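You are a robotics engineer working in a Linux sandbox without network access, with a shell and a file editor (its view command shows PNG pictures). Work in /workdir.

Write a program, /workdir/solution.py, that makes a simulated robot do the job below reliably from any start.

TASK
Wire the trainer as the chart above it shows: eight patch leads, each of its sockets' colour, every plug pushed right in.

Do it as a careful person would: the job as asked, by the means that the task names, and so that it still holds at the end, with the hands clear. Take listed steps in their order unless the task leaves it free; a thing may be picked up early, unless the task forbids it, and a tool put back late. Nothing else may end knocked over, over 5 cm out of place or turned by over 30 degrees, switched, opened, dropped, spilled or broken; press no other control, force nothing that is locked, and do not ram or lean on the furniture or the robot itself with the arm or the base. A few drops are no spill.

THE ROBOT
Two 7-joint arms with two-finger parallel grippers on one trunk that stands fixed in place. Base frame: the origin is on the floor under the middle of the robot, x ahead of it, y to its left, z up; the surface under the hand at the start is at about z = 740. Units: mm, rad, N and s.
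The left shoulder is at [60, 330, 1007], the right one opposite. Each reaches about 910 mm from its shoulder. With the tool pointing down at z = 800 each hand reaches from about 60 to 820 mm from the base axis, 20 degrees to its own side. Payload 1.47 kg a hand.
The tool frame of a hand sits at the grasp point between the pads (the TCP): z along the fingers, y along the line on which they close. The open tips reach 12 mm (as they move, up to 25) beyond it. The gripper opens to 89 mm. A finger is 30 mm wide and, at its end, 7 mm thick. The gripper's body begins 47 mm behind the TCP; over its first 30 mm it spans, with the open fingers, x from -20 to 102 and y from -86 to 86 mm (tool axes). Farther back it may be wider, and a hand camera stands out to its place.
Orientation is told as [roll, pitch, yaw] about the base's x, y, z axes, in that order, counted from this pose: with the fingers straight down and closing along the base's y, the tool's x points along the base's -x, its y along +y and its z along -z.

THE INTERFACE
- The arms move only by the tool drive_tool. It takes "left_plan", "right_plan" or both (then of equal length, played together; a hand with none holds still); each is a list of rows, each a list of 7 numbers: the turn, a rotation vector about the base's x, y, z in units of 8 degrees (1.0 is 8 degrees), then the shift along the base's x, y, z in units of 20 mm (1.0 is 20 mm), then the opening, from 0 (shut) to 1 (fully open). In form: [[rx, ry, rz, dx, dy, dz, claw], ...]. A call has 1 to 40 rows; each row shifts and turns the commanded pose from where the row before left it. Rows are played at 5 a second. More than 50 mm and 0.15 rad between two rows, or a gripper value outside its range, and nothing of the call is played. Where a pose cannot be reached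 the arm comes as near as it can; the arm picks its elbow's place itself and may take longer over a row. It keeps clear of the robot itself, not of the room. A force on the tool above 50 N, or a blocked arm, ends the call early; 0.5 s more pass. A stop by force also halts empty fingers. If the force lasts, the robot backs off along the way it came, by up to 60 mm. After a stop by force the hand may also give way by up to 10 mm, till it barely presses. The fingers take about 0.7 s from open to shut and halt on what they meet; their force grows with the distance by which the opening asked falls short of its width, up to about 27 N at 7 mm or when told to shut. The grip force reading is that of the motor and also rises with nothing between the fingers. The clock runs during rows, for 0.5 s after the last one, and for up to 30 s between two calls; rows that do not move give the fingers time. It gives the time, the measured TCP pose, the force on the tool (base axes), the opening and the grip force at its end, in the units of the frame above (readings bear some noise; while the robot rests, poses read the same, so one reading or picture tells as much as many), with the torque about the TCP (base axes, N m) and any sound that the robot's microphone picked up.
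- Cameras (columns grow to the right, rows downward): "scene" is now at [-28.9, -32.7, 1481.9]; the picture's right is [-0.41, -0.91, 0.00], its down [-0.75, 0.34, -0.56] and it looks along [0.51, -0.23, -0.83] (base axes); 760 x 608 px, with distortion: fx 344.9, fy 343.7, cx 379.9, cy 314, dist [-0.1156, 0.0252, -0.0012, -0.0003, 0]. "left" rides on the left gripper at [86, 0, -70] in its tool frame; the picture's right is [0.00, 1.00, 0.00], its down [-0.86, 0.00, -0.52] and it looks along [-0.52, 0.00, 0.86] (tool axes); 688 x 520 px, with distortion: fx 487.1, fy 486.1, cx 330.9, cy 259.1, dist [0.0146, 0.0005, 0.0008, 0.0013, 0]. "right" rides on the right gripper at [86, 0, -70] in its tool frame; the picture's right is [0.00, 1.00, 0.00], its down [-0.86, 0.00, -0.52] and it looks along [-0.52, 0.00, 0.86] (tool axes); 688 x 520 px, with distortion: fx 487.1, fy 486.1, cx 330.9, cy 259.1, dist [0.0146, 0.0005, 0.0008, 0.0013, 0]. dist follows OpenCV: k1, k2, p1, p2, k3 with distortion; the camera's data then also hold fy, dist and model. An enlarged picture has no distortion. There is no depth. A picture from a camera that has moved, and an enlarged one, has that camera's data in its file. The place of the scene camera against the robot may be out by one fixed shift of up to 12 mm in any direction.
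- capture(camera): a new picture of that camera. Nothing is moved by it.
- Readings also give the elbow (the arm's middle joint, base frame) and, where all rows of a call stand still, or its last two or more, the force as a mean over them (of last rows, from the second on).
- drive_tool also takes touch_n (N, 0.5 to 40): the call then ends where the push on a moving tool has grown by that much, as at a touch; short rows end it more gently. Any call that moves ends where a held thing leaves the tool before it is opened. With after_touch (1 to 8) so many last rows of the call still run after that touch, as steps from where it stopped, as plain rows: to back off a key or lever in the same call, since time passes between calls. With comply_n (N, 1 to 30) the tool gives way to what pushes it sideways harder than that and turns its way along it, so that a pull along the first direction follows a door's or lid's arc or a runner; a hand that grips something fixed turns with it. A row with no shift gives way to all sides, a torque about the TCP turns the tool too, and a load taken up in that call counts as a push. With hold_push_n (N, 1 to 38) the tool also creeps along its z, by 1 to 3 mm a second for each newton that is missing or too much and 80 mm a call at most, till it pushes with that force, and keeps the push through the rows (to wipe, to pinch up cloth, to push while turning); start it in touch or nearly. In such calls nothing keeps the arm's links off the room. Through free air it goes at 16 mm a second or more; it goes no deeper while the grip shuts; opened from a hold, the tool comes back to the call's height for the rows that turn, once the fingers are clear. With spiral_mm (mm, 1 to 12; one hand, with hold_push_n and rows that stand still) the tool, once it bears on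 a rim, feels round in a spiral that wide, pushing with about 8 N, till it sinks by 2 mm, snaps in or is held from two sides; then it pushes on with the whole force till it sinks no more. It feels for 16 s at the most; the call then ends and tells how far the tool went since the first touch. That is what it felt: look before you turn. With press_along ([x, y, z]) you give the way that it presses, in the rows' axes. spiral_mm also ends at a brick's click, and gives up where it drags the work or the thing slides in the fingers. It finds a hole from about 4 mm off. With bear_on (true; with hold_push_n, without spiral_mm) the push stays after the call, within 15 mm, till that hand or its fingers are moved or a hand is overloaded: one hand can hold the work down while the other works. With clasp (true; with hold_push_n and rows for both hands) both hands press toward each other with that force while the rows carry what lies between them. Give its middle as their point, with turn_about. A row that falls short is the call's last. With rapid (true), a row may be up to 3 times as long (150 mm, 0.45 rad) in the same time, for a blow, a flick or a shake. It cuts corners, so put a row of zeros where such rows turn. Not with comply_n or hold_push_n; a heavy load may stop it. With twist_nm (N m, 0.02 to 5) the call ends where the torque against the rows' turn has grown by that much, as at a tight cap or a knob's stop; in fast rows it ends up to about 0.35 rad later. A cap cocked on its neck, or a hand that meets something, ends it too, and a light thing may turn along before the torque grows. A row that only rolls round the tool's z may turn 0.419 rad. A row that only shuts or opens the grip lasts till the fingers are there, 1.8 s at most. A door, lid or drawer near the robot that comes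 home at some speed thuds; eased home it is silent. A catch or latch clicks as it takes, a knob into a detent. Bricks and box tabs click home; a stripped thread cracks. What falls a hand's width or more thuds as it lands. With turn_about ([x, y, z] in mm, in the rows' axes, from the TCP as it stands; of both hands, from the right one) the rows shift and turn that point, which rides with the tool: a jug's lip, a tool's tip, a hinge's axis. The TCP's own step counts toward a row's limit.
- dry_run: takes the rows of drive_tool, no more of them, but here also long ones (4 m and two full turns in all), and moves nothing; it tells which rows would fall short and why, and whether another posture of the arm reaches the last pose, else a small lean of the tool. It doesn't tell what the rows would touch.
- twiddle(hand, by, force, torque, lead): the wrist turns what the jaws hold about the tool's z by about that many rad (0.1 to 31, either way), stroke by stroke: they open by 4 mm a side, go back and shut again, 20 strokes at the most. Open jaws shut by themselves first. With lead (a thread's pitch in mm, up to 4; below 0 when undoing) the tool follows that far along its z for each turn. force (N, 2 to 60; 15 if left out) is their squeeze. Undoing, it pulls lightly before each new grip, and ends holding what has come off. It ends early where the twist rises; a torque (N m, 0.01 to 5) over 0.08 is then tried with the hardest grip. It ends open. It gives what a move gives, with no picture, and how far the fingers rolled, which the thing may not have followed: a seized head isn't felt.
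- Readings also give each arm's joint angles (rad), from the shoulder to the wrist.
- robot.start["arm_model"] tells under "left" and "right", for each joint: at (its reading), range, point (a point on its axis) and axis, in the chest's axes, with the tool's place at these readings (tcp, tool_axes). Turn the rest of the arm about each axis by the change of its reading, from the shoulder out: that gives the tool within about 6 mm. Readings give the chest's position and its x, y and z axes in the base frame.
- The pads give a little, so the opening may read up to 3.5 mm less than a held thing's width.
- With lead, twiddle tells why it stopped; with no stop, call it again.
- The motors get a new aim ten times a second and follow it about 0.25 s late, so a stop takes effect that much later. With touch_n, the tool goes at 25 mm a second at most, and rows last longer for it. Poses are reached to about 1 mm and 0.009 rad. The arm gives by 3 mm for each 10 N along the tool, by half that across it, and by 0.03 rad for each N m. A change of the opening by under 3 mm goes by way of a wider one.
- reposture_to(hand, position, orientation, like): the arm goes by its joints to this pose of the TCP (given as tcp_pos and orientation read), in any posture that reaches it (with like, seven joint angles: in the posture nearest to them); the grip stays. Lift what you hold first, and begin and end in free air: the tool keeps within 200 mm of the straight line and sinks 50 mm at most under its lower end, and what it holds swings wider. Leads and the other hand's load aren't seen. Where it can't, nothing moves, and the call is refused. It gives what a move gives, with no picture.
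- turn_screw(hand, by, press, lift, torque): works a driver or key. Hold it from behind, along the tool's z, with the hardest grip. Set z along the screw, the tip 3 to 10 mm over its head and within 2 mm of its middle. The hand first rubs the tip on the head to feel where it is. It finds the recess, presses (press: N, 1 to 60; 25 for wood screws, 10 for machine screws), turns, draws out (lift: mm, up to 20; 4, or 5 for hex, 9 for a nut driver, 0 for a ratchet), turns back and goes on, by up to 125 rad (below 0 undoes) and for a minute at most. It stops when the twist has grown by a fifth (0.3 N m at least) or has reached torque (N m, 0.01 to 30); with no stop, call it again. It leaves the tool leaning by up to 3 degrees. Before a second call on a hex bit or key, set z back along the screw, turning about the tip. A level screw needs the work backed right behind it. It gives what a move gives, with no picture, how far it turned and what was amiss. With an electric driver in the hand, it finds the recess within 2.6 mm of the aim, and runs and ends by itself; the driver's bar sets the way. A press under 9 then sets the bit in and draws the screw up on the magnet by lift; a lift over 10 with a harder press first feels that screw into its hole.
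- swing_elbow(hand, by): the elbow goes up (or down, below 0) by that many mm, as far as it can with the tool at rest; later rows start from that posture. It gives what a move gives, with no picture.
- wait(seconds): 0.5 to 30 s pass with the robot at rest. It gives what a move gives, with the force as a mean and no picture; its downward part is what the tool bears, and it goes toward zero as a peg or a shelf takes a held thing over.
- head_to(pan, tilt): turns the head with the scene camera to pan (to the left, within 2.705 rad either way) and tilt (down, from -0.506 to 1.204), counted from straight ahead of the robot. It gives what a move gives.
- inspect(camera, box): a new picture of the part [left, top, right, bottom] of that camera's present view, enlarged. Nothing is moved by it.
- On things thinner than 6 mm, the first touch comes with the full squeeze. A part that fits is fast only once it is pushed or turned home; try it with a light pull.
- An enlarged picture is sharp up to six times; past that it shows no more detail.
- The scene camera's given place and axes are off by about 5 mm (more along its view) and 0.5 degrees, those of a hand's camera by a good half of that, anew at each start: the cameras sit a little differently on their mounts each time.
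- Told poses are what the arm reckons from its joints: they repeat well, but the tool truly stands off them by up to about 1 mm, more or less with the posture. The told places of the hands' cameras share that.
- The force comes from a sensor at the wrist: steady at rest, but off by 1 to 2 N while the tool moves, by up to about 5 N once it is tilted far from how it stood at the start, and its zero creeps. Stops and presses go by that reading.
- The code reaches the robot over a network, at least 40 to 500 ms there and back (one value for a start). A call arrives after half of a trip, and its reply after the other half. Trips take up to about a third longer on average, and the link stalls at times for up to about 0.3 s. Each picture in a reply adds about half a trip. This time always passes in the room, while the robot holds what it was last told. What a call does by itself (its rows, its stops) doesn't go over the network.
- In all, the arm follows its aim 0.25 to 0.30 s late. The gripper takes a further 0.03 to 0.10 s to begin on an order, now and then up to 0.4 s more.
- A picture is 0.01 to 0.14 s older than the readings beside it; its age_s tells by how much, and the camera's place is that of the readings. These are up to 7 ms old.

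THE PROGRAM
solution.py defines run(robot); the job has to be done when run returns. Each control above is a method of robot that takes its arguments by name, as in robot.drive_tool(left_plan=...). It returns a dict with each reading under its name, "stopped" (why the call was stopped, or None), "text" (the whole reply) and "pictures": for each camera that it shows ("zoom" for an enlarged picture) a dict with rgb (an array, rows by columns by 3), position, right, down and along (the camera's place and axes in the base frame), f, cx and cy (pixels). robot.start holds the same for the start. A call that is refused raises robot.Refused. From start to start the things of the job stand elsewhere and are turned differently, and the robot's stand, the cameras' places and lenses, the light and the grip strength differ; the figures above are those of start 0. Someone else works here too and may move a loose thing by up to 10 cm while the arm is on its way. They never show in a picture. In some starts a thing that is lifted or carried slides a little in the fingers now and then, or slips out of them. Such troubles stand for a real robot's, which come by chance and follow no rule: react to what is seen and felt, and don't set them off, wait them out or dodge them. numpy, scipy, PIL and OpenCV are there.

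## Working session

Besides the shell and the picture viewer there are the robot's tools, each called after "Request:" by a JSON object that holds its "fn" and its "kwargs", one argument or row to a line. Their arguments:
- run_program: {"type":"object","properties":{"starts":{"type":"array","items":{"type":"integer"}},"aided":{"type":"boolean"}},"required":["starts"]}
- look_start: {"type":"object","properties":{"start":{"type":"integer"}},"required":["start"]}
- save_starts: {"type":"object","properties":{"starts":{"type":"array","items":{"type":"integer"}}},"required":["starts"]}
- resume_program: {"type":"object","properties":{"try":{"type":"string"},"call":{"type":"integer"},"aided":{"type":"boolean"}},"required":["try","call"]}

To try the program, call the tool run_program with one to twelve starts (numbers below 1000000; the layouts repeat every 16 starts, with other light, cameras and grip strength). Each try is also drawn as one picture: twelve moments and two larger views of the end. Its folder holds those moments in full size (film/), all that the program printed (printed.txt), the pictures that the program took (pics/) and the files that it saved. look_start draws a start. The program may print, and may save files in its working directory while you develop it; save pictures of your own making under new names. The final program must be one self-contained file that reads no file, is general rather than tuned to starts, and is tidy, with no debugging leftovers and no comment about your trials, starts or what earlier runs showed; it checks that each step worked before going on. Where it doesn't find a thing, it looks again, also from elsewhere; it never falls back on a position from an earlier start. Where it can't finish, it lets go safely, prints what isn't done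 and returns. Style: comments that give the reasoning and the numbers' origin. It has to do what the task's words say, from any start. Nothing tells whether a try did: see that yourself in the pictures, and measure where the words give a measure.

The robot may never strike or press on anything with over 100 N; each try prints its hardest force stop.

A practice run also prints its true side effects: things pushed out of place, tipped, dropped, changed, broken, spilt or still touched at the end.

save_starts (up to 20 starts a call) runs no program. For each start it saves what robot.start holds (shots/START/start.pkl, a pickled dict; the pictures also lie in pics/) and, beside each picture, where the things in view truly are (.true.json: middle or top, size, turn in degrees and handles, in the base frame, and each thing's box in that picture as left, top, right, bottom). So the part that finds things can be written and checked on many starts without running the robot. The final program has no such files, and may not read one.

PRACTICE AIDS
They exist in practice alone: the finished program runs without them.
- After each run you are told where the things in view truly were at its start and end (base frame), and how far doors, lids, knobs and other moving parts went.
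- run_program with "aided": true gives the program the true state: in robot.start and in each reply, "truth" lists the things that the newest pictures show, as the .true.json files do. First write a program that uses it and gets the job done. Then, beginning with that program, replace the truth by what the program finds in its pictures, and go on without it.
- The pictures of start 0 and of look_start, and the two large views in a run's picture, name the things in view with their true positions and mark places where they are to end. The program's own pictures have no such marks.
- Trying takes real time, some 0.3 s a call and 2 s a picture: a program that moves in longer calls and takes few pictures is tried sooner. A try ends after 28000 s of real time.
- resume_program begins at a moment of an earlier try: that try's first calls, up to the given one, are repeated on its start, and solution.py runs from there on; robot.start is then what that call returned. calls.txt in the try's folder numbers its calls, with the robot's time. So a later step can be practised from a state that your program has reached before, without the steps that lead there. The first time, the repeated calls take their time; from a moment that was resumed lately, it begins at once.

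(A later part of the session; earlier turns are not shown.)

```bash
cd /workdir; sed -n 275,400p src/60_job.py
```

```text
        """The best way for a hand into a socket, between the plugs already there, or None."""
        held, liked = usual_hold(None), (35 if socket < 8 else 80)
        options = []
        for azimuth in (90, 80, 70, 55, 47, 40, 33, 25, 15, 0, -20, -38, -75):
            way = WayIn(self.bench, hand, socket, azimuth * SIDE[hand])
            room = way.room(self.plugged - {socket})
            if room > (2.5 if socket < 8 else -1):
                options.append((abs(azimuth - liked) / 20 + max(0, 8 - room) / 4, way))
        best = (np.inf, None)
        for cost, way in sorted(options, key=lambda o: o[0]):
            if cost < best[0]:
                way.plan = self.rig.plan(hand, [way.entry(), *way.in_and_out(held)], keep=30)
                best = min(best, (cost + way.plan.cost, way), key=lambda o: o[0])
        DEV_log("way in", socket, hand, round(best[0], 1), best[1] and best[1].azimuth)  # DEV
        return best[1] if best[0] < 9 else None

    def ways_in(self, socket, first):
        ways = [way for way in (self.way_in(socket, hand) for hand in (first, OTHER[first])) if way]
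        if not ways:
            raise Setback("neither hand can get at socket %d" % socket)
        return ways

    def line_up(self, way):
        """From the standoff, measure the socket and how the plug sits in the fingers."""
        rig, hand = self.rig, way.hand
        bench, held = self.near.get(hand, self.bench), None
        free = [s for s in range(16) if s not in self.plugged and np.linalg.norm(SOCKETS[s] - SOCKETS[way.socket]) < 130]
        # The lead's own cord may hide the socket; a step to the side uncovers it.
        for aside in (0, 13, -13):
            self.go(hand, [way.standoff(self.held, aside)], 80)
            self.check_hold(hand)
            view = rig.look(hand)
            held = held or gripped_plug(view, rig.pose(hand), usual_hold(self.held.colour))
            rings = ring_pixels(view, bench, self.colours, free)
            if rings:
                bench = self.near[hand] = refit_bench(bench, [(view, rings)], free_yaw=False)
            way.hole = bench.point(SOCKETS[way.socket])
            if way.socket in rings:
                way.hole = view.on_plane(rings[way.socket], way.hole, way.out)[0]
            DEV_log("rings", list(rings), "bench", bench.origin - self.bench.origin, "hole", way.hole - bench.point(SOCKETS[way.socket]))  # DEV
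            if held and (way.socket in rings or len(rings) > 3):
                break
        if held is None or not 48 < slant_of(held) < 76 or not rig.can_drive(hand, way.in_and_out(held)):
            raise Setback("the %s plug sits badly in the fingers" % self.held.colour)
        self.held = held

    def tip(self, way):
        """The held pin's tip from the socket's mouth: how deep in, how far back, how far aside."""
        position, axes = self.rig.pose(way.hand)
        return np.array([-way.out, way.back, way.aside]) @ (position + axes @ self.held.at(-PIN_LEN) - way.hole)

    def probe(self, way, hops):
        """Feel for the socket at each of the offsets in turn. Returns the one at which the pin went in.
        The pin is lifted between tries, since sliding it over the face turns the plug in the fingers."""
        rig, hand, clear = self.rig, way.hand, 9.0
        for hop in hops:
            self.go(hand, [way.pose(self.held, clear, *hop)], 60)
            before = self.tip(way)  # DEV
            # A pin that misses stops dead at the face; one that is in slides on with 2 to 3 N.
            rig.drive(hand, [way.pose(self.held, -9, *hop)], 9, touch_n=6.0)
            DEV_log("probe", hop, "from", before, "to", self.tip(way), "F", np.array([-way.out, way.back, way.aside]) @ rig.force(hand))  # DEV
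            self.check_hold(hand)
            if self.tip(way)[0] > 5:
                return hop
            clear = 4.5 - self.tip(way)[0]
            self.go(hand, [way.pose(self.held, clear, *hop)], 40)
        return None

    def seat(self, way, hop):
        """Push a plug whose pin has found the socket right in. False if it won't go.

        The last 5 mm take about 10 N and end with a snap. But the arm yields sideways as it pushes,
        which may wedge the pin; so the fingers let go, take a fresh hold and push again, till the
        plug has snapped in and goes no further."""
        rig, hand = self.rig, way.hand
        snapped, depth = rig.heard("snap"), self.tip(way)[0]
        for push in (20.0, 24.0, 26.0, 28.0, 30.0):
            rig.drive(hand, [way.pose(self.held, -depth - 16, *hop)], 9, touch_n=push)
            DEV_log("push", rig.heard("snap"), self.tip(way), "F", np.array([-way.out, way.back, way.aside]) @ rig.force(hand))  # DEV
            snapped, before, depth = snapped or rig.heard("snap"), depth, self.tip(way)[0]
            rig.grip(hand, RELEASE)
            DEV_truth(self, way)  # DEV
            if depth - before < 1.0 and (snapped or depth > PIN_LEN):
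                return True
            self.go(hand, [way.pose(self.held, -depth, *hop)], 20)
            rig.grip(hand, 0)
            self.check_hold(hand)
        return snapped

    def insert(self, way):
        """From the standoff: put the held plug right in and let go."""
        rig, hand = self.rig, way.hand
        for hops in ([(1.8, 0), (-1.8, 0), (0, 1.8), (0, -1.8)], [(1.6, 1.6), (-1.6, -1.6), (1.6, -1.6), (-1.6, 1.6)],
                     [(3.5, 0), (-3.5, 0), (0, 3.5), (0, -3.5)]):
            self.line_up(way)
            hop = self.probe(way, [(0, 0)] + hops)
            if hop and self.seat(way, hop):
                break
            self.go(hand, [way.pose(self.held, 9, *(hop or hops[-1]))], 25)
        else:
            raise Setback("the pin didn't go into socket %d" % way.socket)
        if rig.claw[hand] == 0:
            rig.grip(hand, RELEASE)
        self.plugged.add(way.socket)
        seen, clear = way.way_out(rig.aim[hand])
        self.go(hand, [seen], 90)
        rig.look(hand)  # DEV
        self.go(hand, [clear], 130, opening=OPEN)

    # ---- a lead's first end ----

    def lanes(self, socket, colour, litter):
        """Where the free plug of a lead for this socket may be laid, as (cost, plug), best first:
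        on bare bench in front of the trainer and along it, pointing away from the socket."""
        bench, room, same, options = self.bench, litter.room(), litter.room([colour]), {}
        loops = bench.local(np.array(self.rig.loops).reshape(-1, 3))
        for x, toward, lean, far in itertools.product((-135, -155, -175, -195), (1, -1), (0, 15), (70, 100, 130, 160)):
            pin = turn(UP, toward * lean) @ [0, toward, 0]
            tail = np.array([x, SOCKETS[socket, 1] + toward * far, BODY_R])
            plug = Plug(colour, bench.point(tail + PLUG_LEN * pin), bench.way(pin))
            body, dragged = (litter.index(bench, plug.at(np.arange(a, b, 8))) for a, b in ((-16, 70), (-PIN_LEN - DRAG, -16)))
            hand_room = np.linalg.norm(tail + np.outer([0, -50, -100], pin)[:, None] + 60 * UP - loops, axis=2).min(initial=200)
            cost = (max(0, 42 - room[body].min()) / 5 + max(0, 20 - room[dragged].min()) / 12
                    + max(0, 60 - same[body].min()) / 30 + max(0, 110 - hand_room) / 30
                    + abs(far - 140) / 40 + abs(x + 170) / 50
                    + max(0, BENCH_FRONT + 60 - (tail + (58 + DRAG) * pin)[0]) / 15)
```

```bash
cd /workdir; cat src/50_rig.py src/55_plans.py
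```

```text
class Setback(Exception):
    """A step didn't work. The job then gets clear, looks again and goes on from what it finds."""


class Plan:
    """Ways for an arm through a line of poses: the postures in which they begin and end, and the
    cost of the worst posture on each. `pose` is the last pose, `cost` that of the best way."""

    def __init__(self, hand, first, last, costs, pose):
        self.hand, self.first, self.last, self.costs, self.pose = hand, first, last, costs, pose
        self.cost = costs.min(initial=np.inf)


class Rig:
    """The robot's controls, in terms of poses (position, axes) and postures."""

    def __init__(self, robot):
        self.robot, self.now = robot, dict(robot.start)
        self.arms = {h: Arm(robot.start, h) for h in HANDS}
        self.claw = {h: float(np.clip(self.width(h) / FULL_OPEN, 0, 1)) for h in HANDS}
        self.aim = {h: self.pose(h) for h in HANDS}     # the commanded poses, from which rows count
        self.parked = set()
        self.bench = None
        self.loops = []         # middles of the plugged leads' cords, which free travel keeps off
        self.rng = np.random.default_rng(2)
        self.mounts = {}
        for hand in HANDS:
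            picture = self.picture(hand)
            self.mounts[hand] = Mount(picture, self.pose(hand))
            self.mounts[hand].learn(picture, self.width(hand))

    def call(self, name, **args):
        reply = getattr(self.robot, name)(**args)
        self.now.update(reply)
        DEV_call(self, name, args, reply)  # DEV
        return reply

    def pose(self, hand):
        return (np.array(self.now[hand + "_tcp_pos"], float),
                Rotation.from_euler("xyz", self.now[hand + "_orientation"]).as_matrix() @ TOOL_DOWN)

    def joints(self, hand):
        return np.array(self.now[hand + "_joint angles"], float)

    def width(self, hand):
        return self.now[hand + "_grip_width"]

    def force(self, hand):
        return np.array(self.now[hand + "_ft_force"], float)

    def picture(self, camera):
        return self.call("capture", camera=camera)["pictures"][camera]

    def look(self, hand):
        picture, mount = self.picture(hand), self.mounts[hand]
        if not mount.known and self.width(hand) > FULL_OPEN - 3:
            mount.learn(picture, self.width(hand))
        return mount.view(picture, self.pose(hand), self.width(hand))

    def zoom(self, box):
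        return View(self.call("inspect", camera="scene", box=[int(b) for b in box])["pictures"]["zoom"])

    def drive(self, hand, poses, speed=150.0, opening=None, rest=0, gently=False, **options):
        """Move the tool along straight lines through the poses, at about `speed` mm/s; `gently`, so
        that a hanging lead doesn't swing. Returns False if the move was stopped."""
        if opening is not None:
            self.claw[hand] = float(np.clip(opening / FULL_OPEN, 0, 1))
        path = [self.aim[hand]]
        for goal in poses:
            path += line_of_poses(path[-1], goal, min(speed / 5, 45), min(speed / 1100 + 0.02, 0.14))
        path = (eased(path) if gently else path) + path[-1:] * rest
        for part in (path[k:k + 41] for k in range(0, len(path) - 1, 40)):
            rows = [[*(Rotation.from_matrix(b[1] @ a[1].T).as_rotvec(degrees=True) / 8).tolist(),
                     *((b[0] - a[0]) / 20).tolist(), self.claw[hand]] for a, b in zip(part, part[1:])]
            reply = self.call("drive_tool", **{hand + "_plan": rows}, **options)
            self.aim[hand] = part[-1]
            if "on the row's line" in reply["text"]:
                # After a touch the commanded pose stays on the way, as far along as the tool got.
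                fine = part[:1] + [p for a, b in zip(part, part[1:]) for p in line_of_poses(a, b, 0.2)]
                self.aim[hand] = min(fine, key=lambda p: np.linalg.norm(p[0] - self.pose(hand)[0]))
            elif reply["stopped"] or "now the measured" in reply["text"]:
                self.aim[hand] = self.pose(hand)
            DEV_err(self, hand)  # DEV
            if reply["stopped"]:
                return False
        return True

    def grip(self, hand, opening):
        self.drive(hand, [], opening=opening, rest=1)

    def heard(self, sound):
        return any(line.startswith("heard") and sound in line for line in self.now["text"].splitlines())

    def reposture(self, hand, q):
        """Go to a posture by the joints. False if the robot refuses."""
        position, axes = self.arms[hand].pose(q)
        try:
            reply = self.call("reposture_to", hand=hand, position=position.tolist(), like=list(map(float, q)),
                              orientation=Rotation.from_matrix(axes @ TOOL_DOWN).as_euler("xyz").tolist())
        except self.robot.Refused as refusal:
            DEV_log("refused", refusal)  # DEV
            return False
        self.aim[hand] = self.pose(hand) if reply["stopped"] else (position, axes)
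        DEV_err(self, hand)  # DEV
        if reply["stopped"]:
            raise Setback("the %s arm was stopped: %s" % (hand, reply["stopped"]))
        return True

    def gaps(self, hand, Q, travelling=False):
        """Clearance of the links and of the hand. A plan for later leaves out an arm that will be
        parked by then, and the cords, between which the fingers have to work."""
        centres, radii = self.arms[OTHER[hand]].bulk(self.joints(OTHER[hand]))
        if travelling:
            centres, radii = np.vstack([centres] + self.loops), np.r_[radii, [60.0] * len(self.loops)]
        return self.arms[hand].clearance(Q, self.bench, (centres, radii) if travelling or OTHER[hand] in self.parked else None)

    def posture_cost(self, hand, Q, hand_gap):
        links, tool = self.gaps(hand, Q)
        cost = self.arms[hand].strain(Q) + np.clip(40 - links, 0, None) / 15
        return np.where((links > 8) & (tool > hand_gap), cost, np.inf)

    def plan(self, hand, poses, hand_gap=2.0, keep=20):
        """The ways in which an arm can carry its tool along straight lines through the poses."""
        Q = self.arms[hand].postures(poses[0], self.joints(hand))
        costs, chosen = self.posture_cost(hand, Q, hand_gap) if len(Q) else np.zeros(0), []
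        for k in np.argsort(costs):
            if np.isfinite(costs[k]) and all(np.abs(Q[k] - Q[j]).max() > 0.3 for j in chosen):
                chosen.append(k)
        chosen = chosen[:keep]
        return self.extend(Plan(hand, Q[chosen], Q[chosen], costs[chosen], poses[0]), poses[1:], hand_gap)

    def extend(self, plan, poses, hand_gap=2.0):
        """The ways of a plan that get on through further poses."""
        for pose in poses:
            if not len(plan.costs):
                break
            steps, good = self.arms[plan.hand].follow(plan.last, line_of_poses(plan.pose, pose, 35, 0.2))
            along = self.posture_cost(plan.hand, steps.reshape(-1, 7), hand_gap).reshape(steps.shape[:2])
            costs = np.maximum(plan.costs, along.max(0))
            good &= np.isfinite(costs)
            plan = Plan(plan.hand, plan.first[good], steps[-1][good], costs[good], pose)
        return plan

    def can_drive(self, hand, poses):
        """Whether the arm gets through these poses from its present posture."""
        here = self.joints(hand)[None]
        return self.extend(Plan(hand, here, here, np.zeros(1), self.aim[hand]), poses, 0.0).cost < np.inf

    def swivel_costs(self, starts, plan, anchor):
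        """What it costs to go from each of some postures to each beginning of a plan by turning all
        joints evenly, with a plug in hand whose cord ends at `anchor`. The tool must keep near the
        straight way and turn little more than it has to, else the cord winds round the fingers."""
        share, shape = np.linspace(0, 1, 9)[:, None], (len(starts), len(plan.first), 9)
        Q = starts[:, None, None] + (plan.first - starts[:, None])[:, :, None] * share
        tcp, axes = (v.reshape(shape + v.shape[1:]) for v in self.arms[plan.hand].chain(Q.reshape(-1, 7))[:2])

        def angles(A, B):
            return np.arccos(np.clip(((A * B).sum((-2, -1)) - 1) / 2, -1, 1))

        held = usual_hold(None)
        stray = np.linalg.norm(tcp - tcp[:, :, :1] * (1 - share) - tcp[:, :, -1:] * share, axis=3).max(2)
        detour = angles(axes[:, :, 1:], axes[:, :, :-1]).sum(2) - angles(axes[:, :, 0], axes[:, :, -1])
        stretch = np.linalg.norm(tcp + axes @ held.at(PLUG_LEN) - anchor, axis=3).max(2)
        height = self.bench.gap(tcp + axes @ held.at(-PIN_LEN)).min(2)
        costs = (stray / 80) ** 2 + (detour / 0.6) ** 2 + np.clip(stretch - 230, 0, None) / 10 + np.clip(65 - height, 0, None) / 6
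        costs[(costs > 12) | (stretch > CORD_LEN - 5) | (axes[..., 2, 2].max(2) > 0.2)] = np.inf
        near = np.isfinite(costs)
        if near.any():
            links, tool = self.gaps(plan.hand, Q[near].reshape(-1, 7))
            costs[near] += np.where(((links > 8) & (tool > 12)).reshape(-1, 9).all(1), 0, np.inf)
        return costs + plan.costs

    def link(self, plan, following, anchor):
        """The ways of a plan from whose end the arm can swivel on into another plan."""
        if max(plan.cost, following.cost) == np.inf:
            return Plan(plan.hand, plan.first[:0], plan.last[:0], plan.costs[:0], following.pose)
        costs = np.maximum(plan.costs, self.swivel_costs(plan.last, following, anchor).min(1))
        good = np.isfinite(costs)
        return Plan(plan.hand, plan.first[good], plan.last[good], costs[good], following.pose)

    def swivel(self, plan, anchor):
        """Turn the hand, with a plug in it, to the beginning of a plan."""
        for skip in range(3):
            costs = self.swivel_costs(self.joints(plan.hand)[None], plan, anchor)[0]
            k = np.argsort(costs)[min(skip, len(costs) - 1)]
            DEV_log("swivel", round(costs[k], 1), round(plan.costs[k], 1), self.joints(plan.hand), plan.first[k])  # DEV
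            if costs[k] < np.inf and self.leg(plan.hand, plan.first[k]):
                return
        raise Setback("the %s hand can't be turned with the lead in it" % plan.hand)

    def effort(self, hand, Q):
        """A cost for the way from the present posture: the big joints count most."""
        return np.linalg.norm((Q - self.joints(hand)) * [1, 1, 0.8, 0.8, 0.5, 0.5, 0.35], axis=-1)

    def route(self, hand, goal):
        """Postures to pass on the way to `goal`, each reached by turning all joints evenly.
        None if no way is found."""
        arm, start = self.arms[hand], self.joints(hand)
        links, tool = self.gaps(hand, np.array([start, goal]), True)
        need_links, need_tool = min(15, links.min() - 3), min(35, tool.min() - 3)

        def clear(A, B):
            n = int(np.abs(B - A).max() / 0.12) + 3
            Q = (A + (B - A) * np.linspace(0, 1, n)[:, None, None]).reshape(-1, 7)
            links, tool = self.gaps(hand, Q, True)
            return ((links > need_links) & (tool > need_tool)).reshape(n, -1).all(0)

        if clear(start[None], goal[None])[0]:
            return [goal]
        for spread in (0.2, 0.35, 0.6, 0.6, 1.0, 1.0):
            # Postures strewn about the straight way; one, or two in turn, are tried as a detour.
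            share = self.rng.uniform(0.1, 0.9, (400, 1))
            via = np.clip(start + (goal - start) * share + self.rng.normal(size=(400, 7)) * spread,
                          arm.limits[:, 0] + 0.15, arm.limits[:, 1] - 0.15)
            via = via[clear(via, via)]
            via = via[np.argsort(np.linalg.norm(via - start, axis=1) + np.linalg.norm(via - goal, axis=1))[:60]]
            if not len(via):
                continue
            first, last = clear(start[None], via), clear(via, goal[None])
            if (first & last).any():
                return [via[(first & last).argmax()], goal]
            pairs = np.array([(a, b) for a in via[first][:10] for b in via[last][:10]])
            if len(pairs):
                linked = clear(pairs[:, 0], pairs[:, 1])
                if linked.any():
                    return [*pairs[linked.argmax()], goal]
        return None

    def travel(self, hand, goals, costs):
        """Go through free air to the best of these postures that has a way to it. False if none has."""
        for k in np.argsort(costs + 0.7 * self.effort(hand, goals))[:4]:
            stops = self.route(hand, goals[k])
            if stops is not None and all(self.leg(hand, q) for q in stops):
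                return True
        return False

    def leg(self, hand, q, splits=2):
        """reposture_to strays from an even turn of the joints where that takes the tool 200 mm
        off the straight line or 50 mm under it, so such a leg is halved."""
        start = self.joints(hand)
        if np.abs(q - start).max() < 0.02:
            return True
        path = self.arms[hand].chain(np.linspace(start, q, 11))[0]
        stray = np.linalg.norm(path - np.linspace(path[0], path[-1], 11), axis=1).max()
        if stray < 170 and path[:, 2].min() > path[[0, -1], 2].min() - 40 and self.reposture(hand, q):
            return np.abs(self.joints(hand) - q).max() < 0.6
        return splits > 0 and self.leg(hand, (self.joints(hand) + q) / 2, splits - 1) and self.leg(hand, q, splits - 1)

    def reach(self, hand, options):
        """Travel to the best of [(pose, cost)] in free air."""
        goals, costs = np.zeros((0, 7)), np.zeros(0)
        for pose, extra in sorted(options, key=lambda o: o[1]):
            if len(goals) and (costs + 0.7 * self.effort(hand, goals)).min() < extra + 0.7:
                break
            plan = self.plan(hand, [pose], 30, keep=5)
            if len(plan.costs):
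                clear = np.minimum(*self.gaps(hand, plan.first, True)) > 8
                goals, costs = np.vstack([goals, plan.first[clear]]), np.r_[costs, plan.costs[clear] + extra]
        return self.travel(hand, goals, costs)

    def look_at(self, hand, target, distance, tilts=(15, 30, 45), swing=20):
        """A picture of a point from above, tilted toward the wall by one of `tilts`, or None."""
        mount, options = self.mounts[hand], []
        for tilt, turned in itertools.product(tilts, (0, -swing, swing, -2 * swing, 2 * swing)):
            way = turn(UP, turned) @ self.bench.way([1, 0, 0])
            along = np.sin(np.radians(tilt)) * way - np.cos(np.radians(tilt)) * UP
            right = np.cross(UP, way)
            axes = np.column_stack([right, np.cross(along, right), along]) @ mount.axes.T
            options.append(((target - along * distance - axes @ mount.eye, axes),
                            abs(tilt - tilts[0]) / 20 + abs(turned) / 25))
        return self.look(hand) if self.reach(hand, options) else None


# The fingers meet a plug at 60 degrees: steeper, the gripper would touch the trainer's face when
# the plug is in; flatter, the camera would touch the bench when it is picked up.
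SLANT = 60.0
GRIP_BEHIND = 19.0      # the fingertip's middle behind the plug's face: 6 mm spare at the socket
OPEN, RELEASE = 26.0, 17.0      # openings that fit between a lead's plugs, and between sockets
CROWDED = 30.0          # square mm of other leads under the fingers: about a third of a crossing cord
HANG = 287.0            # how far a plug is lifted when the lead's other pin leaves the bench
ARC = 26.0              # the cord arcs out of a level plug, and hangs this far behind its tail
READY = 150.0           # the height at which the hand has room to swivel over the bench
DRAG = 70.0             # a plug dragged by a little more than its length lies in line with the pull


def grasp_pose(plug, bench, slant=SLANT, twist=0.0):
    """The tool's pose round a lying plug, with the lowest corner of its pads on the bench."""
    axes = turn(UP, twist) @ hold_frame(plug.pin * [1, 1, 0], UP, slant)
    tip = plug.at(GRIP_BEHIND)
    tip[2] = bench.origin[2] + PAD_CORNER[0] * abs(axes[2, 0])
    return tip - PAD_CORNER[2] * axes[:, 2], axes


def hover_pose(grasp):
    """From here the camera sees the plug ahead of the fingertips."""
    return grasp[0] + 16 * UP - 80 * grasp[1][:, 2], grasp[1]


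def shifted(pose, shift):
    return pose[0] + shift, pose[1]


def hanging_pose(bench, below, pin, height):
    """The tool's pose that holds a plug level along `pin`, with its cord hanging over a point."""
    return shifted(grasp_pose(Plug(None, below + (ARC + PLUG_LEN) * pin, pin), bench), height * UP)


def laying_poses(bench, free, pin):
    """With the held plug along `pin`: lower the hanging one and drag it till it lies as `free`.
    At the end the cord is nearly taut; it reaches farther if the held plug's tail points down it."""
    touch = free.at(-PIN_LEN - DRAG)
    return [hanging_pose(bench, touch, pin, HANG + 30), hanging_pose(bench, touch, pin, HANG - 10),
            hanging_pose(bench, free.at(PLUG_LEN + 147 - 27 * pin @ free.pin), pin, 180)]


def as_held(plug, pose):
    """A plug in the axes of the tool."""
    return Plug(plug.colour, (plug.face - pose[0]) @ pose[1], plug.pin @ pose[1])


def usual_hold(colour, slant=SLANT):
    plug = Plug(colour, BODY_R * UP, [1, 0, 0])
    return as_held(plug, grasp_pose(plug, Bench(np.zeros(3), 0), slant))


def slant_of(held):
    return np.degrees(np.arctan2(-held.pin[0], held.pin[2]))


def pin_pose(held, tip, pin, back):
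    """The tool's pose that puts the held plug's pin tip at a point, pointing along `pin`."""
    axes = hold_frame(pin, back, slant_of(held))
    return tip - axes @ held.at(-PIN_LEN), axes


class WayIn:
    """How a hand comes to a socket: it leans over the face toward `back`, which is
    `azimuth` degrees from up the slope toward the left."""

    def __init__(self, bench, hand, socket, azimuth):
        self.bench, self.hand, self.socket, self.azimuth = bench, hand, socket, azimuth
        self.hole, self.out = bench.point(SOCKETS[socket]), bench.way(FACE_N)
        self.back = bench.way(turn(FACE_N, azimuth) @ FACE_UP)
        self.aside = np.cross(self.out, self.back)
        self.plan = None            # for the arm, from the entry in and out again

    def pose(self, held, out, back=0.0, aside=0.0):
        """The tool's pose with the pin's tip so many mm from the socket's mouth."""
        return pin_pose(held, self.hole + out * self.out + back * self.back + aside * self.aside,
                        -self.out, self.back)

    def standoff(self, held, aside=0.0):
        """Here the camera sees the socket past the plug, and bare face behind the plug."""
        return self.pose(held, 25, 42, aside + (0 if self.socket < 8 else -8 * np.sign(self.azimuth)))

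    def entry(self):
        """Where the way in begins: above the plugs that are in, and the arcs of their cords."""
        held = usual_hold(None)
        position, axes = self.standoff(held)
        height = self.bench.local(position + axes @ held.at(-PIN_LEN))[2]
        return position + self.bench.way([-40, 0, (192 if self.socket < 8 else 130) - height]), axes

    def ready(self, plug):
        """Before the hand swivels to the entry, it holds its plug level in front of the trainer,
        between the socket and a lying plug."""
        x, y, _ = self.bench.local(plug.at(PLUG_LEN))
        return self.bench.point([min(x, -150), (2 * SOCKETS[self.socket, 1] + y) / 3, 0])

    def way_out(self, pose):
        """Back along the fingers to where the plug can be seen, then clear of the cords."""
        seen = shifted(pose, -55 * pose[1][:, 2])
        return [seen, shifted(seen, 35 * self.back + 35 * self.out + 45 * UP)]

    def in_and_out(self, held):
        seated = self.pose(held, -PIN_LEN)
        return [self.standoff(held), seated, *self.way_out(seated)]

    def room(self, plugged):
        """How far the opening fingers stay from the plugs in other sockets."""
        if not plugged:
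            return np.inf
        heights = np.arange(0, PLUG_LEN + 1, 3.0)
        position, axes = self.pose(usual_hold(None), -PIN_LEN)
        x, y, z = ((self.bench.point(SOCKETS[list(plugged), None] + heights[:, None] * FACE_N) - position) @ axes).T
        # Half the gripper's width along the tool, from pictures: pad, finger, its joint, knuckles.
        half = RELEASE / 2 + np.interp(z, [-47, -30, -20, -16, 7, 9], [42, 20, 20, 13.5, 13.5, 7])
        gaps = np.array([np.abs(x) - np.where(z > -47, 15, 20), np.abs(y) - half, z - PAD_CORNER[2]])
        radius = np.interp(heights, [BODY_LEN, PLUG_LEN], [BODY_R, TAIL_R])[:, None]
        return (np.linalg.norm(np.maximum(gaps, 0), axis=0) - radius).min()


class Litter:
    """What the newest pictures showed lying on the bench: a map for each colour, and the plugs."""

    CELL = 2.0

    def __init__(self):
        self.corner = np.array([BENCH_FRONT - 30, -660.0])
        x, y = np.meshgrid(np.arange(self.corner[0], BENCH_BACK, self.CELL),
                           np.arange(self.corner[1], -self.corner[1], self.CELL), indexing="ij")
        self.cells = np.stack([x, y, np.full_like(x, 3.0)], -1)
        self.maps = {colour: np.zeros(x.shape, bool) for colour in COLOURS}
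        self.plugs = []

    def note(self, view, bench, plugged):
        """Take in a picture. Returns the plugs that it shows."""
        free = 1 - hidden_mask(view, bench, plugged)
        free[[0, -1]] = free[:, [0, -1]] = 0
        plane = bench.point(self.cells)
        seen = (view.sample(free, plane) > 0) & (np.linalg.norm(plane - view.eye, axis=2) < 700)
        for colour, chance in view.colours().items():
            self.maps[colour][seen] = view.sample(chance, plane)[seen] > 0.25
        found = lying_plugs(view, bench, plugged)
        for plug in found:
            plug.crowding = crowding(view, bench, plug)
        self.plugs = found + [p for p in self.plugs
                              if not seen[self.index(bench, p.at(np.array([-5, 20, 45])))].all()
                              and all(np.linalg.norm(p.at(15) - q.at(15)) > 12 for q in found)]
        return found

    def index(self, bench, points):
        k = np.rint((bench.local(points)[..., :2] - self.corner) / self.CELL).astype(int)
        return tuple(np.moveaxis(np.clip(k, 0, np.array(self.cells.shape[:2]) - 1), -1, 0))

    def joined(self, bench, plug):
        """The cells that its colour runs on to from a plug, and the other plugs there, nearest first."""
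        # Grown by a cell or two, a cord is still in one piece where another one crosses it.
        parts = ndimage.label(ndimage.binary_dilation(self.maps[plug.colour], iterations=2))[0]
        mine = np.isin(parts, parts[self.index(bench, plug.at(np.arange(5, 40, 5)))]) & (parts > 0)
        others = [p for p in self.plugs if p.colour == plug.colour and mine[self.index(bench, p.at(15))]
                  and np.linalg.norm(p.at(15) - plug.at(15)) > 12]
        return mine, sorted(others, key=lambda p: np.linalg.norm(p.face - plug.face))

    def without(self, bench, plug):
        """The litter as it will be once the lead of a plug is lifted."""
        (cells, others), rest = self.joined(bench, plug), copy.copy(self)
        if len(others) < 2:
            rest.maps = {**self.maps, plug.colour: self.maps[plug.colour] & ~cells}
        rest.plugs = [p for p in self.plugs if p not in others[:1] and np.linalg.norm(p.at(15) - plug.at(15)) > 12]
        return rest

    def room(self, colours=COLOURS):
        """For each cell, the distance to the nearest lead."""
        return cv2.distanceTransform(1 - np.any([self.maps[c] for c in colours], axis=0).astype(np.uint8),
                                     cv2.DIST_L2, 3).clip(0, 500) * self.CELL


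def crowding(view, bench, plug):
    """About how many square mm of other leads lie on a plug or where the fingers come down."""
    own = cv2.dilate(hull_mask(view, [plug.rims()]), np.ones((3, 3), np.uint8),
                     iterations=int(np.ceil(1.5 * view.K[0, 0] / np.linalg.norm(plug.face - view.eye))))
    other = np.max([chance * (1 - own) if colour == plug.colour else chance
                    for colour, chance in view.colours().items()], axis=0)
    behind, aside = np.arange(6.0, 39), np.arange(-21.0, 22)
    points = plug.at(behind)[:, None] + aside[:, None] * np.cross(UP, plug.pin) - 3 * UP
    # Ahead of their lowest corners the fingers slope up over a cord that lies flat.
    return float(view.sample(other, points).sum(1) @ np.where(behind > 24, 1.0, 0.4))
```

```bash
cd /workdir; cat src/30_camera.py src/45_plugs.py
```

```text
class View:
    """One picture with its camera's place, for going between pixels and the base frame."""

    def __init__(self, picture):
        self.rgb = np.asarray(picture["rgb"], np.uint8)
        self.eye = np.array(picture["position"], float)
        self.axes = np.column_stack([picture["right"], picture["down"], picture["along"]]).astype(float)
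        self.K = np.array([[picture["f"], 0, picture["cx"]],
                           [0, picture.get("fy", picture["f"]), picture["cy"]], [0, 0, 1.0]])
        self.dist = np.array(picture.get("dist", np.zeros(5)), float)
        self.size = np.array(self.rgb.shape[1::-1])
        self.fingers = []       # corners of the solids of the camera's own gripper
        self._colours = None

    def project(self, points):
        p = (np.asarray(points, float) - self.eye) @ self.axes
        n = p[..., :2] / np.maximum(p[..., 2:], 1e-3)
        r2 = np.minimum((n ** 2).sum(-1, keepdims=True), 3.0)
        k1, k2, p1, p2, k3 = self.dist
        x, y = n[..., :1], n[..., 1:]
        n = n * (1 + r2 * (k1 + r2 * (k2 + r2 * k3))) + (r2 < 3.0) * np.concatenate(
            [2 * p1 * x * y + p2 * (r2 + 2 * x * x), p1 * (r2 + 2 * y * y) + 2 * p2 * x * y], -1)
        return np.clip(n * np.diag(self.K)[:2] + self.K[:2, 2], -1e4, 1e4)

    def shows(self, points, margin=0):
        uv = self.project(points)
        return ((uv >= margin) & (uv <= self.size - 1 - margin)).all(-1)

    def rays(self, pixels):
        n = cv2.undistortPoints(np.asarray(pixels, float).reshape(-1, 1, 2), self.K, self.dist)[:, 0]
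        return unit(np.column_stack([n, np.ones(len(n))]) @ self.axes.T)

    def on_plane(self, pixels, point, normal=UP):
        d = self.rays(pixels)
        return self.eye + d * (((point - self.eye) @ normal) / (d @ normal))[:, None]

    def sample(self, image, points):
        """Values of an image at the pixels of base-frame points (a x b x 3); 0 outside it."""
        uv = self.project(points).astype(np.float32)
        return cv2.remap(image, uv[..., 0], uv[..., 1], cv2.INTER_LINEAR)

    def colours(self):
        """For each lead colour, how surely (0 to 1) each pixel has it."""
        if self._colours is None:
            self._colours = colour_maps(self.rgb)
        return self._colours


# Hue (degrees), hue tolerance and least saturation of each colour. Bench, walls and the trainer's
# case stay under these saturations once the picture's colour cast is taken out.
COLOURS = {"red": (0, 22, 0.42), "yellow": (47, 17, 0.45), "green": (140, 35, 0.33), "blue": (217, 20, 0.52)}


def colour_maps(rgb):
    image = cv2.GaussianBlur(rgb.astype(np.float32), (0, 0), 0.7)
    few = image[::6, ::6].reshape(-1, 3)
    few = few[(few.min(1) > 0.55 * few.max(1)) & (few.max(1) > 50)]
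    if len(few) > 100:
        grey = np.median(few / few.mean(1, keepdims=True), axis=0)
        image = image / grey.astype(np.float32) ** 0.7
    hue, sat, val = cv2.split(cv2.cvtColor(image / 255, cv2.COLOR_RGB2HSV))
    lit = np.clip((val - 0.09) / 0.05, 0, 1)
    return {name: (np.clip((tol - np.abs((hue - h + 180) % 360 - 180)) / 8 + 0.5, 0, 1)
                   * np.clip((sat - s) / 0.24 + 0.5, 0, 1) * lit).astype(np.float32)
            for name, (h, tol, s) in COLOURS.items()}


class Mount:
    """The true place of a hand camera on its gripper. The told one is out by a few mm, which is
    more than a socket allows; the open fingers, whose place is known, show by how much."""

    def __init__(self, picture, pose):
        view = View(picture)
        self.eye, self.axes = (view.eye - pose[0]) @ pose[1], pose[1].T @ view.axes
        self.known = False

    def view(self, picture, pose, width):
        view = View(picture)
        view.eye, view.axes = pose[0] + pose[1] @ self.eye, pose[1] @ self.axes
        tip = 25 - 13 * (width / FULL_OPEN) ** 3        # the fingers swing back as they open
        view.fingers = [pose[0] + np.array([(x, side * (width / 2 + y), tip - z) for x in (-16, 16)
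                                            for y, z in ((-1, -1), (8, -1), (24, 42), (-6, 42), (24, 70), (-6, 70))])
                        @ pose[1].T for side in (-1, 1)]
        return view

    @staticmethod
    def finger_edges(width):
        """Outline edges of the open fingers in the tool frame: two ends and a point off the finger.
        They are the fingertip, the pad's end and the pad's far side."""
        edges = []
        for s in (-1, 1):
            y = s * width / 2
            edges += [((15.0, y + s * 3, 11.4), (15.0, y + s * 6, 11.4), (15.0, y + s * 4, 20)),
                      ((6.0, y, 11.4), (-9.0, y, 11.4), (0, y - s * 8, 11.4)),
                      ((-14.5, y, 5.0), (-14.5, y, -7.0), (-14.5, y - s * 8, 0))]
        return np.array(edges)

    def learn(self, picture, width):
        """Fit place and roll to the fingers' outline. False if the background is too dark for it."""
        view = View(picture)
        grey = cv2.GaussianBlur(view.rgb.max(2).astype(np.float32), (0, 0), 0.8)
        edges = self.finger_edges(width)
        along = np.linspace(0, 1, 9)[:, None]

        def outline(x):
            view.eye, view.axes = self.eye + x[:3], self.axes @ turn(UP, x[3])
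            uv = view.project(edges)
            normal = unit((uv[:, 1] - uv[:, 0])[:, ::-1] * [1, -1])
            normal *= np.sign(((uv[:, 2] - uv[:, 0]) * normal).sum(1))[:, None]
            return uv[:, None, 0] + along * (uv[:, None, 1] - uv[:, None, 0]), normal

        def pick(image, uv):
            return cv2.remap(image, *uv.astype(np.float32).transpose(2, 0, 1), cv2.INTER_LINEAR)

        # A coarse search for the offset that puts dark inside the outline and light outside it.
        dark = cv2.GaussianBlur((grey < 0.5 * np.percentile(grey, 60)).astype(np.float32), (0, 0), 2.0)
        normal = outline(np.zeros(4))[1]
        steps = np.arange(-7, 7.1, 0.7)
        tries = np.array([self.axes @ (a, b, c) for a in steps for b in steps for c in steps[::2]])
        uv = view.project(edges[None, :, :2].mean(2) - tries[:, None])
        x = np.r_[tries[(pick(dark, uv - 3 * normal) - pick(dark, uv + 3 * normal)).sum(1).argmax()], 0]
        for span in (7, 4):
            spots, normal = outline(x)
            t = np.arange(-span, span + 0.1, 0.5)
            uv = (spots[:, :, None] + t[:, None] * normal[:, None, None]).reshape(-1, len(t), 2)
            slope = np.gradient(pick(grey, uv), axis=1)
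            weight = np.clip(slope - 0.6 * slope.max(1, keepdims=True), 0, None) + 1e-9
            found = ((uv * weight[..., None]).sum(1) / weight.sum(1, keepdims=True)).reshape(spots.shape)
            sharp = (slope.max(1) > 3).reshape(spots.shape[:2])

            def misfit(x):
                spots, normal = outline(x)
                return np.r_[(((spots - found) * normal[:, None]).sum(2) * sharp).ravel(), x[3]]

            fit = least_squares(misfit, x, loss="soft_l1", f_scale=0.5)
            x = fit.x
        good = sharp & (np.abs(fit.fun[:-1]).reshape(sharp.shape) < 1.2)
        if good.sum(1).min() < 5:
            return False
        self.eye, self.axes, self.known = self.eye + x[:3], self.axes @ turn(UP, x[3]), True
        return True


class Plug:
    """A plug: its colour, the middle of its body's front face and the way its pin points."""

    def __init__(self, colour, face, pin, outline=1.0):
        self.colour, self.face, self.pin = colour, np.array(face, float), unit(pin)
        self.outline = outline      # share of its outline that the picture showed clearly
        self.crowding = 0.0

    def at(self, behind):
        return self.face - np.multiply.outer(behind, self.pin)

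    def rims(self):
        """Points on the rims of body and cone; the plug's outline is their hull."""
        t = np.linspace(0, 2 * np.pi, 20, endpoint=False)[:, None]
        side = unit(np.cross(self.pin, [0.01, 0.02, 1]))
        ring = np.cos(t) * side + np.sin(t) * np.cross(side, self.pin)
        return np.vstack([self.at(0) + BODY_R * ring, self.at(BODY_LEN) + BODY_R * ring,
                          self.at(PLUG_LEN) + TAIL_R * ring])


def fit_plug(view, place, x, spread, reaches=(3.5, 2.0, 1.5)):
    """Fit the outline of the plug place(x) to its colour's edges. x is held to its first value
    within `spread`; `reaches` (mm) is how far edges are sought in each round. Returns x and the plug."""
    first = x = np.array(x, float)
    plug = place(x)
    chance = view.colours()[plug.colour]
    scale = view.K[0, 0] / ((plug.at(15) - view.eye) @ view.axes[:, 2])      # pixels to the mm
    for reach in reaches:
        uv = view.project(place(x).rims())
        hull = cv2.convexHull(uv.astype(np.float32), returnPoints=False)[:, 0]
        sides = uv[np.roll(hull, -1)] - uv[hull]
        ends = np.r_[0, np.cumsum(np.linalg.norm(sides, axis=1))]
        along = (np.arange(80) + 0.5) / 80 * ends[-1]
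        k = np.searchsorted(ends, along) - 1
        share = ((along - ends[k]) / (ends[k + 1] - ends[k]))[:, None]

        def outline(x):
            uv = view.project(place(x).rims())
            return uv[hull[k]] * (1 - share) + uv[np.roll(hull, -1)[k]] * share

        spots = outline(x)
        normal = unit(sides[k][:, ::-1] * [1, -1])
        normal *= np.sign(((spots - spots.mean(0)) * normal).sum(1))[:, None]
        t = np.linspace(-1, 1, 29) * max(reach * scale, 3.0)
        profile = cv2.remap(chance, *(spots[:, None] + t[:, None] * normal[:, None]).astype(np.float32)
                            .transpose(2, 0, 1), cv2.INTER_LINEAR)
        # Only stretches with the colour inside and none outside count: the cord, or another
        # plug of the same colour, spoils the rest.
        clean = (profile[:, :3].min(1) > 0.55) & (profile[:, -3:].max(1) < 0.35)
        edge = t[0] + (t[1] - t[0]) * (np.clip(2 * profile - 0.5, 0, 1).sum(1) - 0.5)
        found = spots + edge[:, None] * normal

        def misfit(v):
            # The last unknown widens the outline all round, as blur does to a patch of colour.
            off = (((outline(v[:-1]) - found) * normal).sum(1) + v[-1]) / max(0.4 * scale, 0.7)
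            return np.r_[off * clean, (v[:-1] - first) / spread, v[-1] / 0.5]

        fit = least_squares(misfit, np.r_[x, 0], loss="soft_l1", max_nfev=12)
        x = fit.x[:-1]
    plug = place(x)
    plug.outline = (clean & (np.abs(fit.fun[:80]) < 2)).mean()
    return x, plug


def hull_mask(view, solids):
    """The pixels covered by convex solids, each given by its corners."""
    mask = np.zeros(view.rgb.shape[:2], np.uint8)
    for corners in solids:
        corners = corners[(corners - view.eye) @ view.axes[:, 2] > 5]
        if len(corners) > 2:
            cv2.fillConvexPoly(mask, cv2.convexHull(view.project(corners).astype(np.int32)), 1)
    return mask


def hidden_mask(view, bench, plugged):
    """Where a picture doesn't show the bench top: trainer, plugs in it, chart and own fingers."""
    profile = [(BOX_FRONT, 0), (BOX_FRONT, 23), (68, BOX_TOP), (BOX_BACK, BOX_TOP), (BOX_BACK, 0)]
    solids = [bench.point([(x, y, z) for x, z in profile for y in np.linspace(-BOX_SIDE, BOX_SIDE, 9)]),
              bench.point([CHART_FOOT + u * CHART_UP + [0, y, 0] for u in np.linspace(0, 330, 9)
                           for y in np.linspace(-CHART_SIDE, CHART_SIDE, 9)])]
    solids += [bench.point(Plug(None, SOCKETS[s], -FACE_N).rims()) for s in plugged]
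    return hull_mask(view, solids + view.fingers)


def lying_plugs(view, bench, plugged=(), colours=COLOURS):
    """The plugs that lie on the bench in a picture."""
    x, y = np.meshgrid(np.arange(BENCH_FRONT - 40, BENCH_BACK, 1.0), np.arange(-650, 650, 1.0), indexing="ij")
    plane = bench.point(np.stack([x, y, np.full_like(x, BODY_R)], -1))
    uv = view.project(plane).astype(np.float32)
    free = 1 - hidden_mask(view, bench, plugged)
    # Points of a plug seen from above (mm behind its face, mm to the side): body and cone, and
    # round about it. What differs between its two ends tells which way it points.
    body = [(a, s) for a in range(2, 31, 4) for s in (-4, 0, 4)]
    rear = [(a, s) for a in (34, 37) for s in (-2, 2)] + [(a, 0) for a in (40, 43, 46)]
    around = [(a, s) for a in range(3, 31, 5) for s in (-11, 11)]
    bare = [(-6, s) for s in (-4, 0, 4)] + [(-9, 0), (-12, 0)] + [(a, s) for a in (41, 45) for s in (-7, 7)]
    points = np.array(body + rear + around + bare, float) - [BODY_LEN / 2, 0]
    weights = np.concatenate([[w / len(p)] * len(p) for p, w in ((body, 0.7), (rear, 0.3), (around, -0.3), (bare, -0.3))])
    angles = np.radians(np.arange(0, 360, 7.5))
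    ways = np.column_stack([np.cos(angles), np.sin(angles)])
    offsets = np.rint(-points[:, :1] * ways[:, None] + points[:, 1:] * ways[:, None, ::-1] * [-1, 1]).astype(int)
    plugs = []
    for colour in colours:
        flat = cv2.remap(view.colours()[colour] * free, uv[..., 0], uv[..., 1], cv2.INTER_LINEAR)
        thick = cv2.blur(flat, (7, 7)) > 0.7        # a cord alone is too thin for this
        cells = np.argwhere(thick[::2, ::2]) * 2
        if not 0 < len(cells) < 20000:
            continue
        flat = np.pad(flat, 45)
        score = np.array([flat[cells[:, :1] + o[:, 0] + 45, cells[:, 1:] + o[:, 1] + 45] @ weights for o in offsets])
        best, taken = score.max(0), []
        for k in np.argsort(-best):
            if best[k] < 0.6:
                break
            middle = plane[tuple(cells[k])]
            if any(np.linalg.norm(p.at(np.arange(-4, 44, 3.0)) - middle, axis=1).min() < 9.5 for p in taken):
                continue

            def place(v):
                pin = bench.way([np.cos(v[2]), np.sin(v[2]), 0])
                return Plug(colour, middle + [v[0], v[1], 0] + pin * BODY_LEN / 2, pin)

            taken.append(fit_plug(view, place, [0, 0, angles[score[:, k].argmax()]], [3, 3, 0.15])[1])
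        plugs += [p for p in taken if p.outline > 0.4]
    return plugs


def tied_to(view, plug, others):
    """For each of the other plugs, whether its colour runs on to it from a plug in the picture."""
    if not others:
        return []
    # Grown by about 4 mm, a cord is still in one piece where another one crosses it.
    grow = int(4 * view.K[0, 0] / np.linalg.norm(plug.face - view.eye)) * 2 + 1
    parts = ndimage.label(cv2.dilate((view.colours()[plug.colour] > 0.4).astype(np.uint8), np.ones((grow, grow))))[0]
    labels = [set(parts[hull_mask(view, [p.rims()]) > 0]) - {0} for p in [plug] + others]
    return [int(bool(labels[0] & own)) for own in labels[1:]]


def gripped_plug(view, pose, likely):
    """How a plug sits in the fingers (tool axes), or None if it can't be made out. `likely` gives
    its place along its own axis, which the camera can't tell, as it sees the plug nearly end-on.

    Two arcs show on the hand's side: the rim of the body's face, as the first sharp edge beyond the
    body, and the end of the tail, which is lighter than the cone below it."""
    back, side = np.cross(likely.pin, [0, 1, 0]), np.array([0, 1.0, 0])
    image = cv2.GaussianBlur(view.rgb.astype(np.float32), (0, 0), 0.8)
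    shifts, asides, t = np.arange(-10, 10, 0.1), np.arange(-1.5, 1.6, 0.25), np.linspace(-0.9, 0.9, 15)[:, None]

    def arcs(behind, radius):
        points = (likely.at(behind) + radius * (np.cos(t) * back + np.sin(t) * side)
                  + shifts[:, None, None, None] * back + asides[:, None, None] * side)
        return view.sample(image, pose[0] + points.reshape(len(shifts), -1, 3) @ pose[1].T).reshape(points.shape)

    def step(values, reach):
        return np.roll(values, -reach, 0) - np.roll(values, reach, 0)

    rim = np.percentile(np.linalg.norm(step(arcs(0, BODY_R), 4), axis=3), 35, axis=2)[5:-5].max(1)
    peaks = np.flatnonzero((rim == ndimage.maximum_filter1d(rim, 15)) & (rim > max(22, 0.3 * rim.max())))
    if not len(peaks):
        return None
    front = shifts[5 + peaks[0]]
    light = np.log(arcs(PLUG_LEN, TAIL_R).max(3) + 10).mean(2)
    # Taking off the broad change leaves the sharp one, without the shading of the cone.
    end = (step(light, 9) / 3 - step(light, 3))[10:-10].max(1)
    end *= np.exp(-((shifts[10:-10] + 0.5 * front) / 7) ** 2)
    rear = shifts[10 + end.argmax()] if end.max() > 0.02 else 0.0
    DEV_log("gripped", "front %.1f (%.0f) rear %.1f (%.3f)" % (front, rim[peaks[0]], rear, end.max()))  # DEV
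    face = likely.face + front * back
    return Plug(likely.colour, face, face - likely.at(PLUG_LEN) - rear * back)
```

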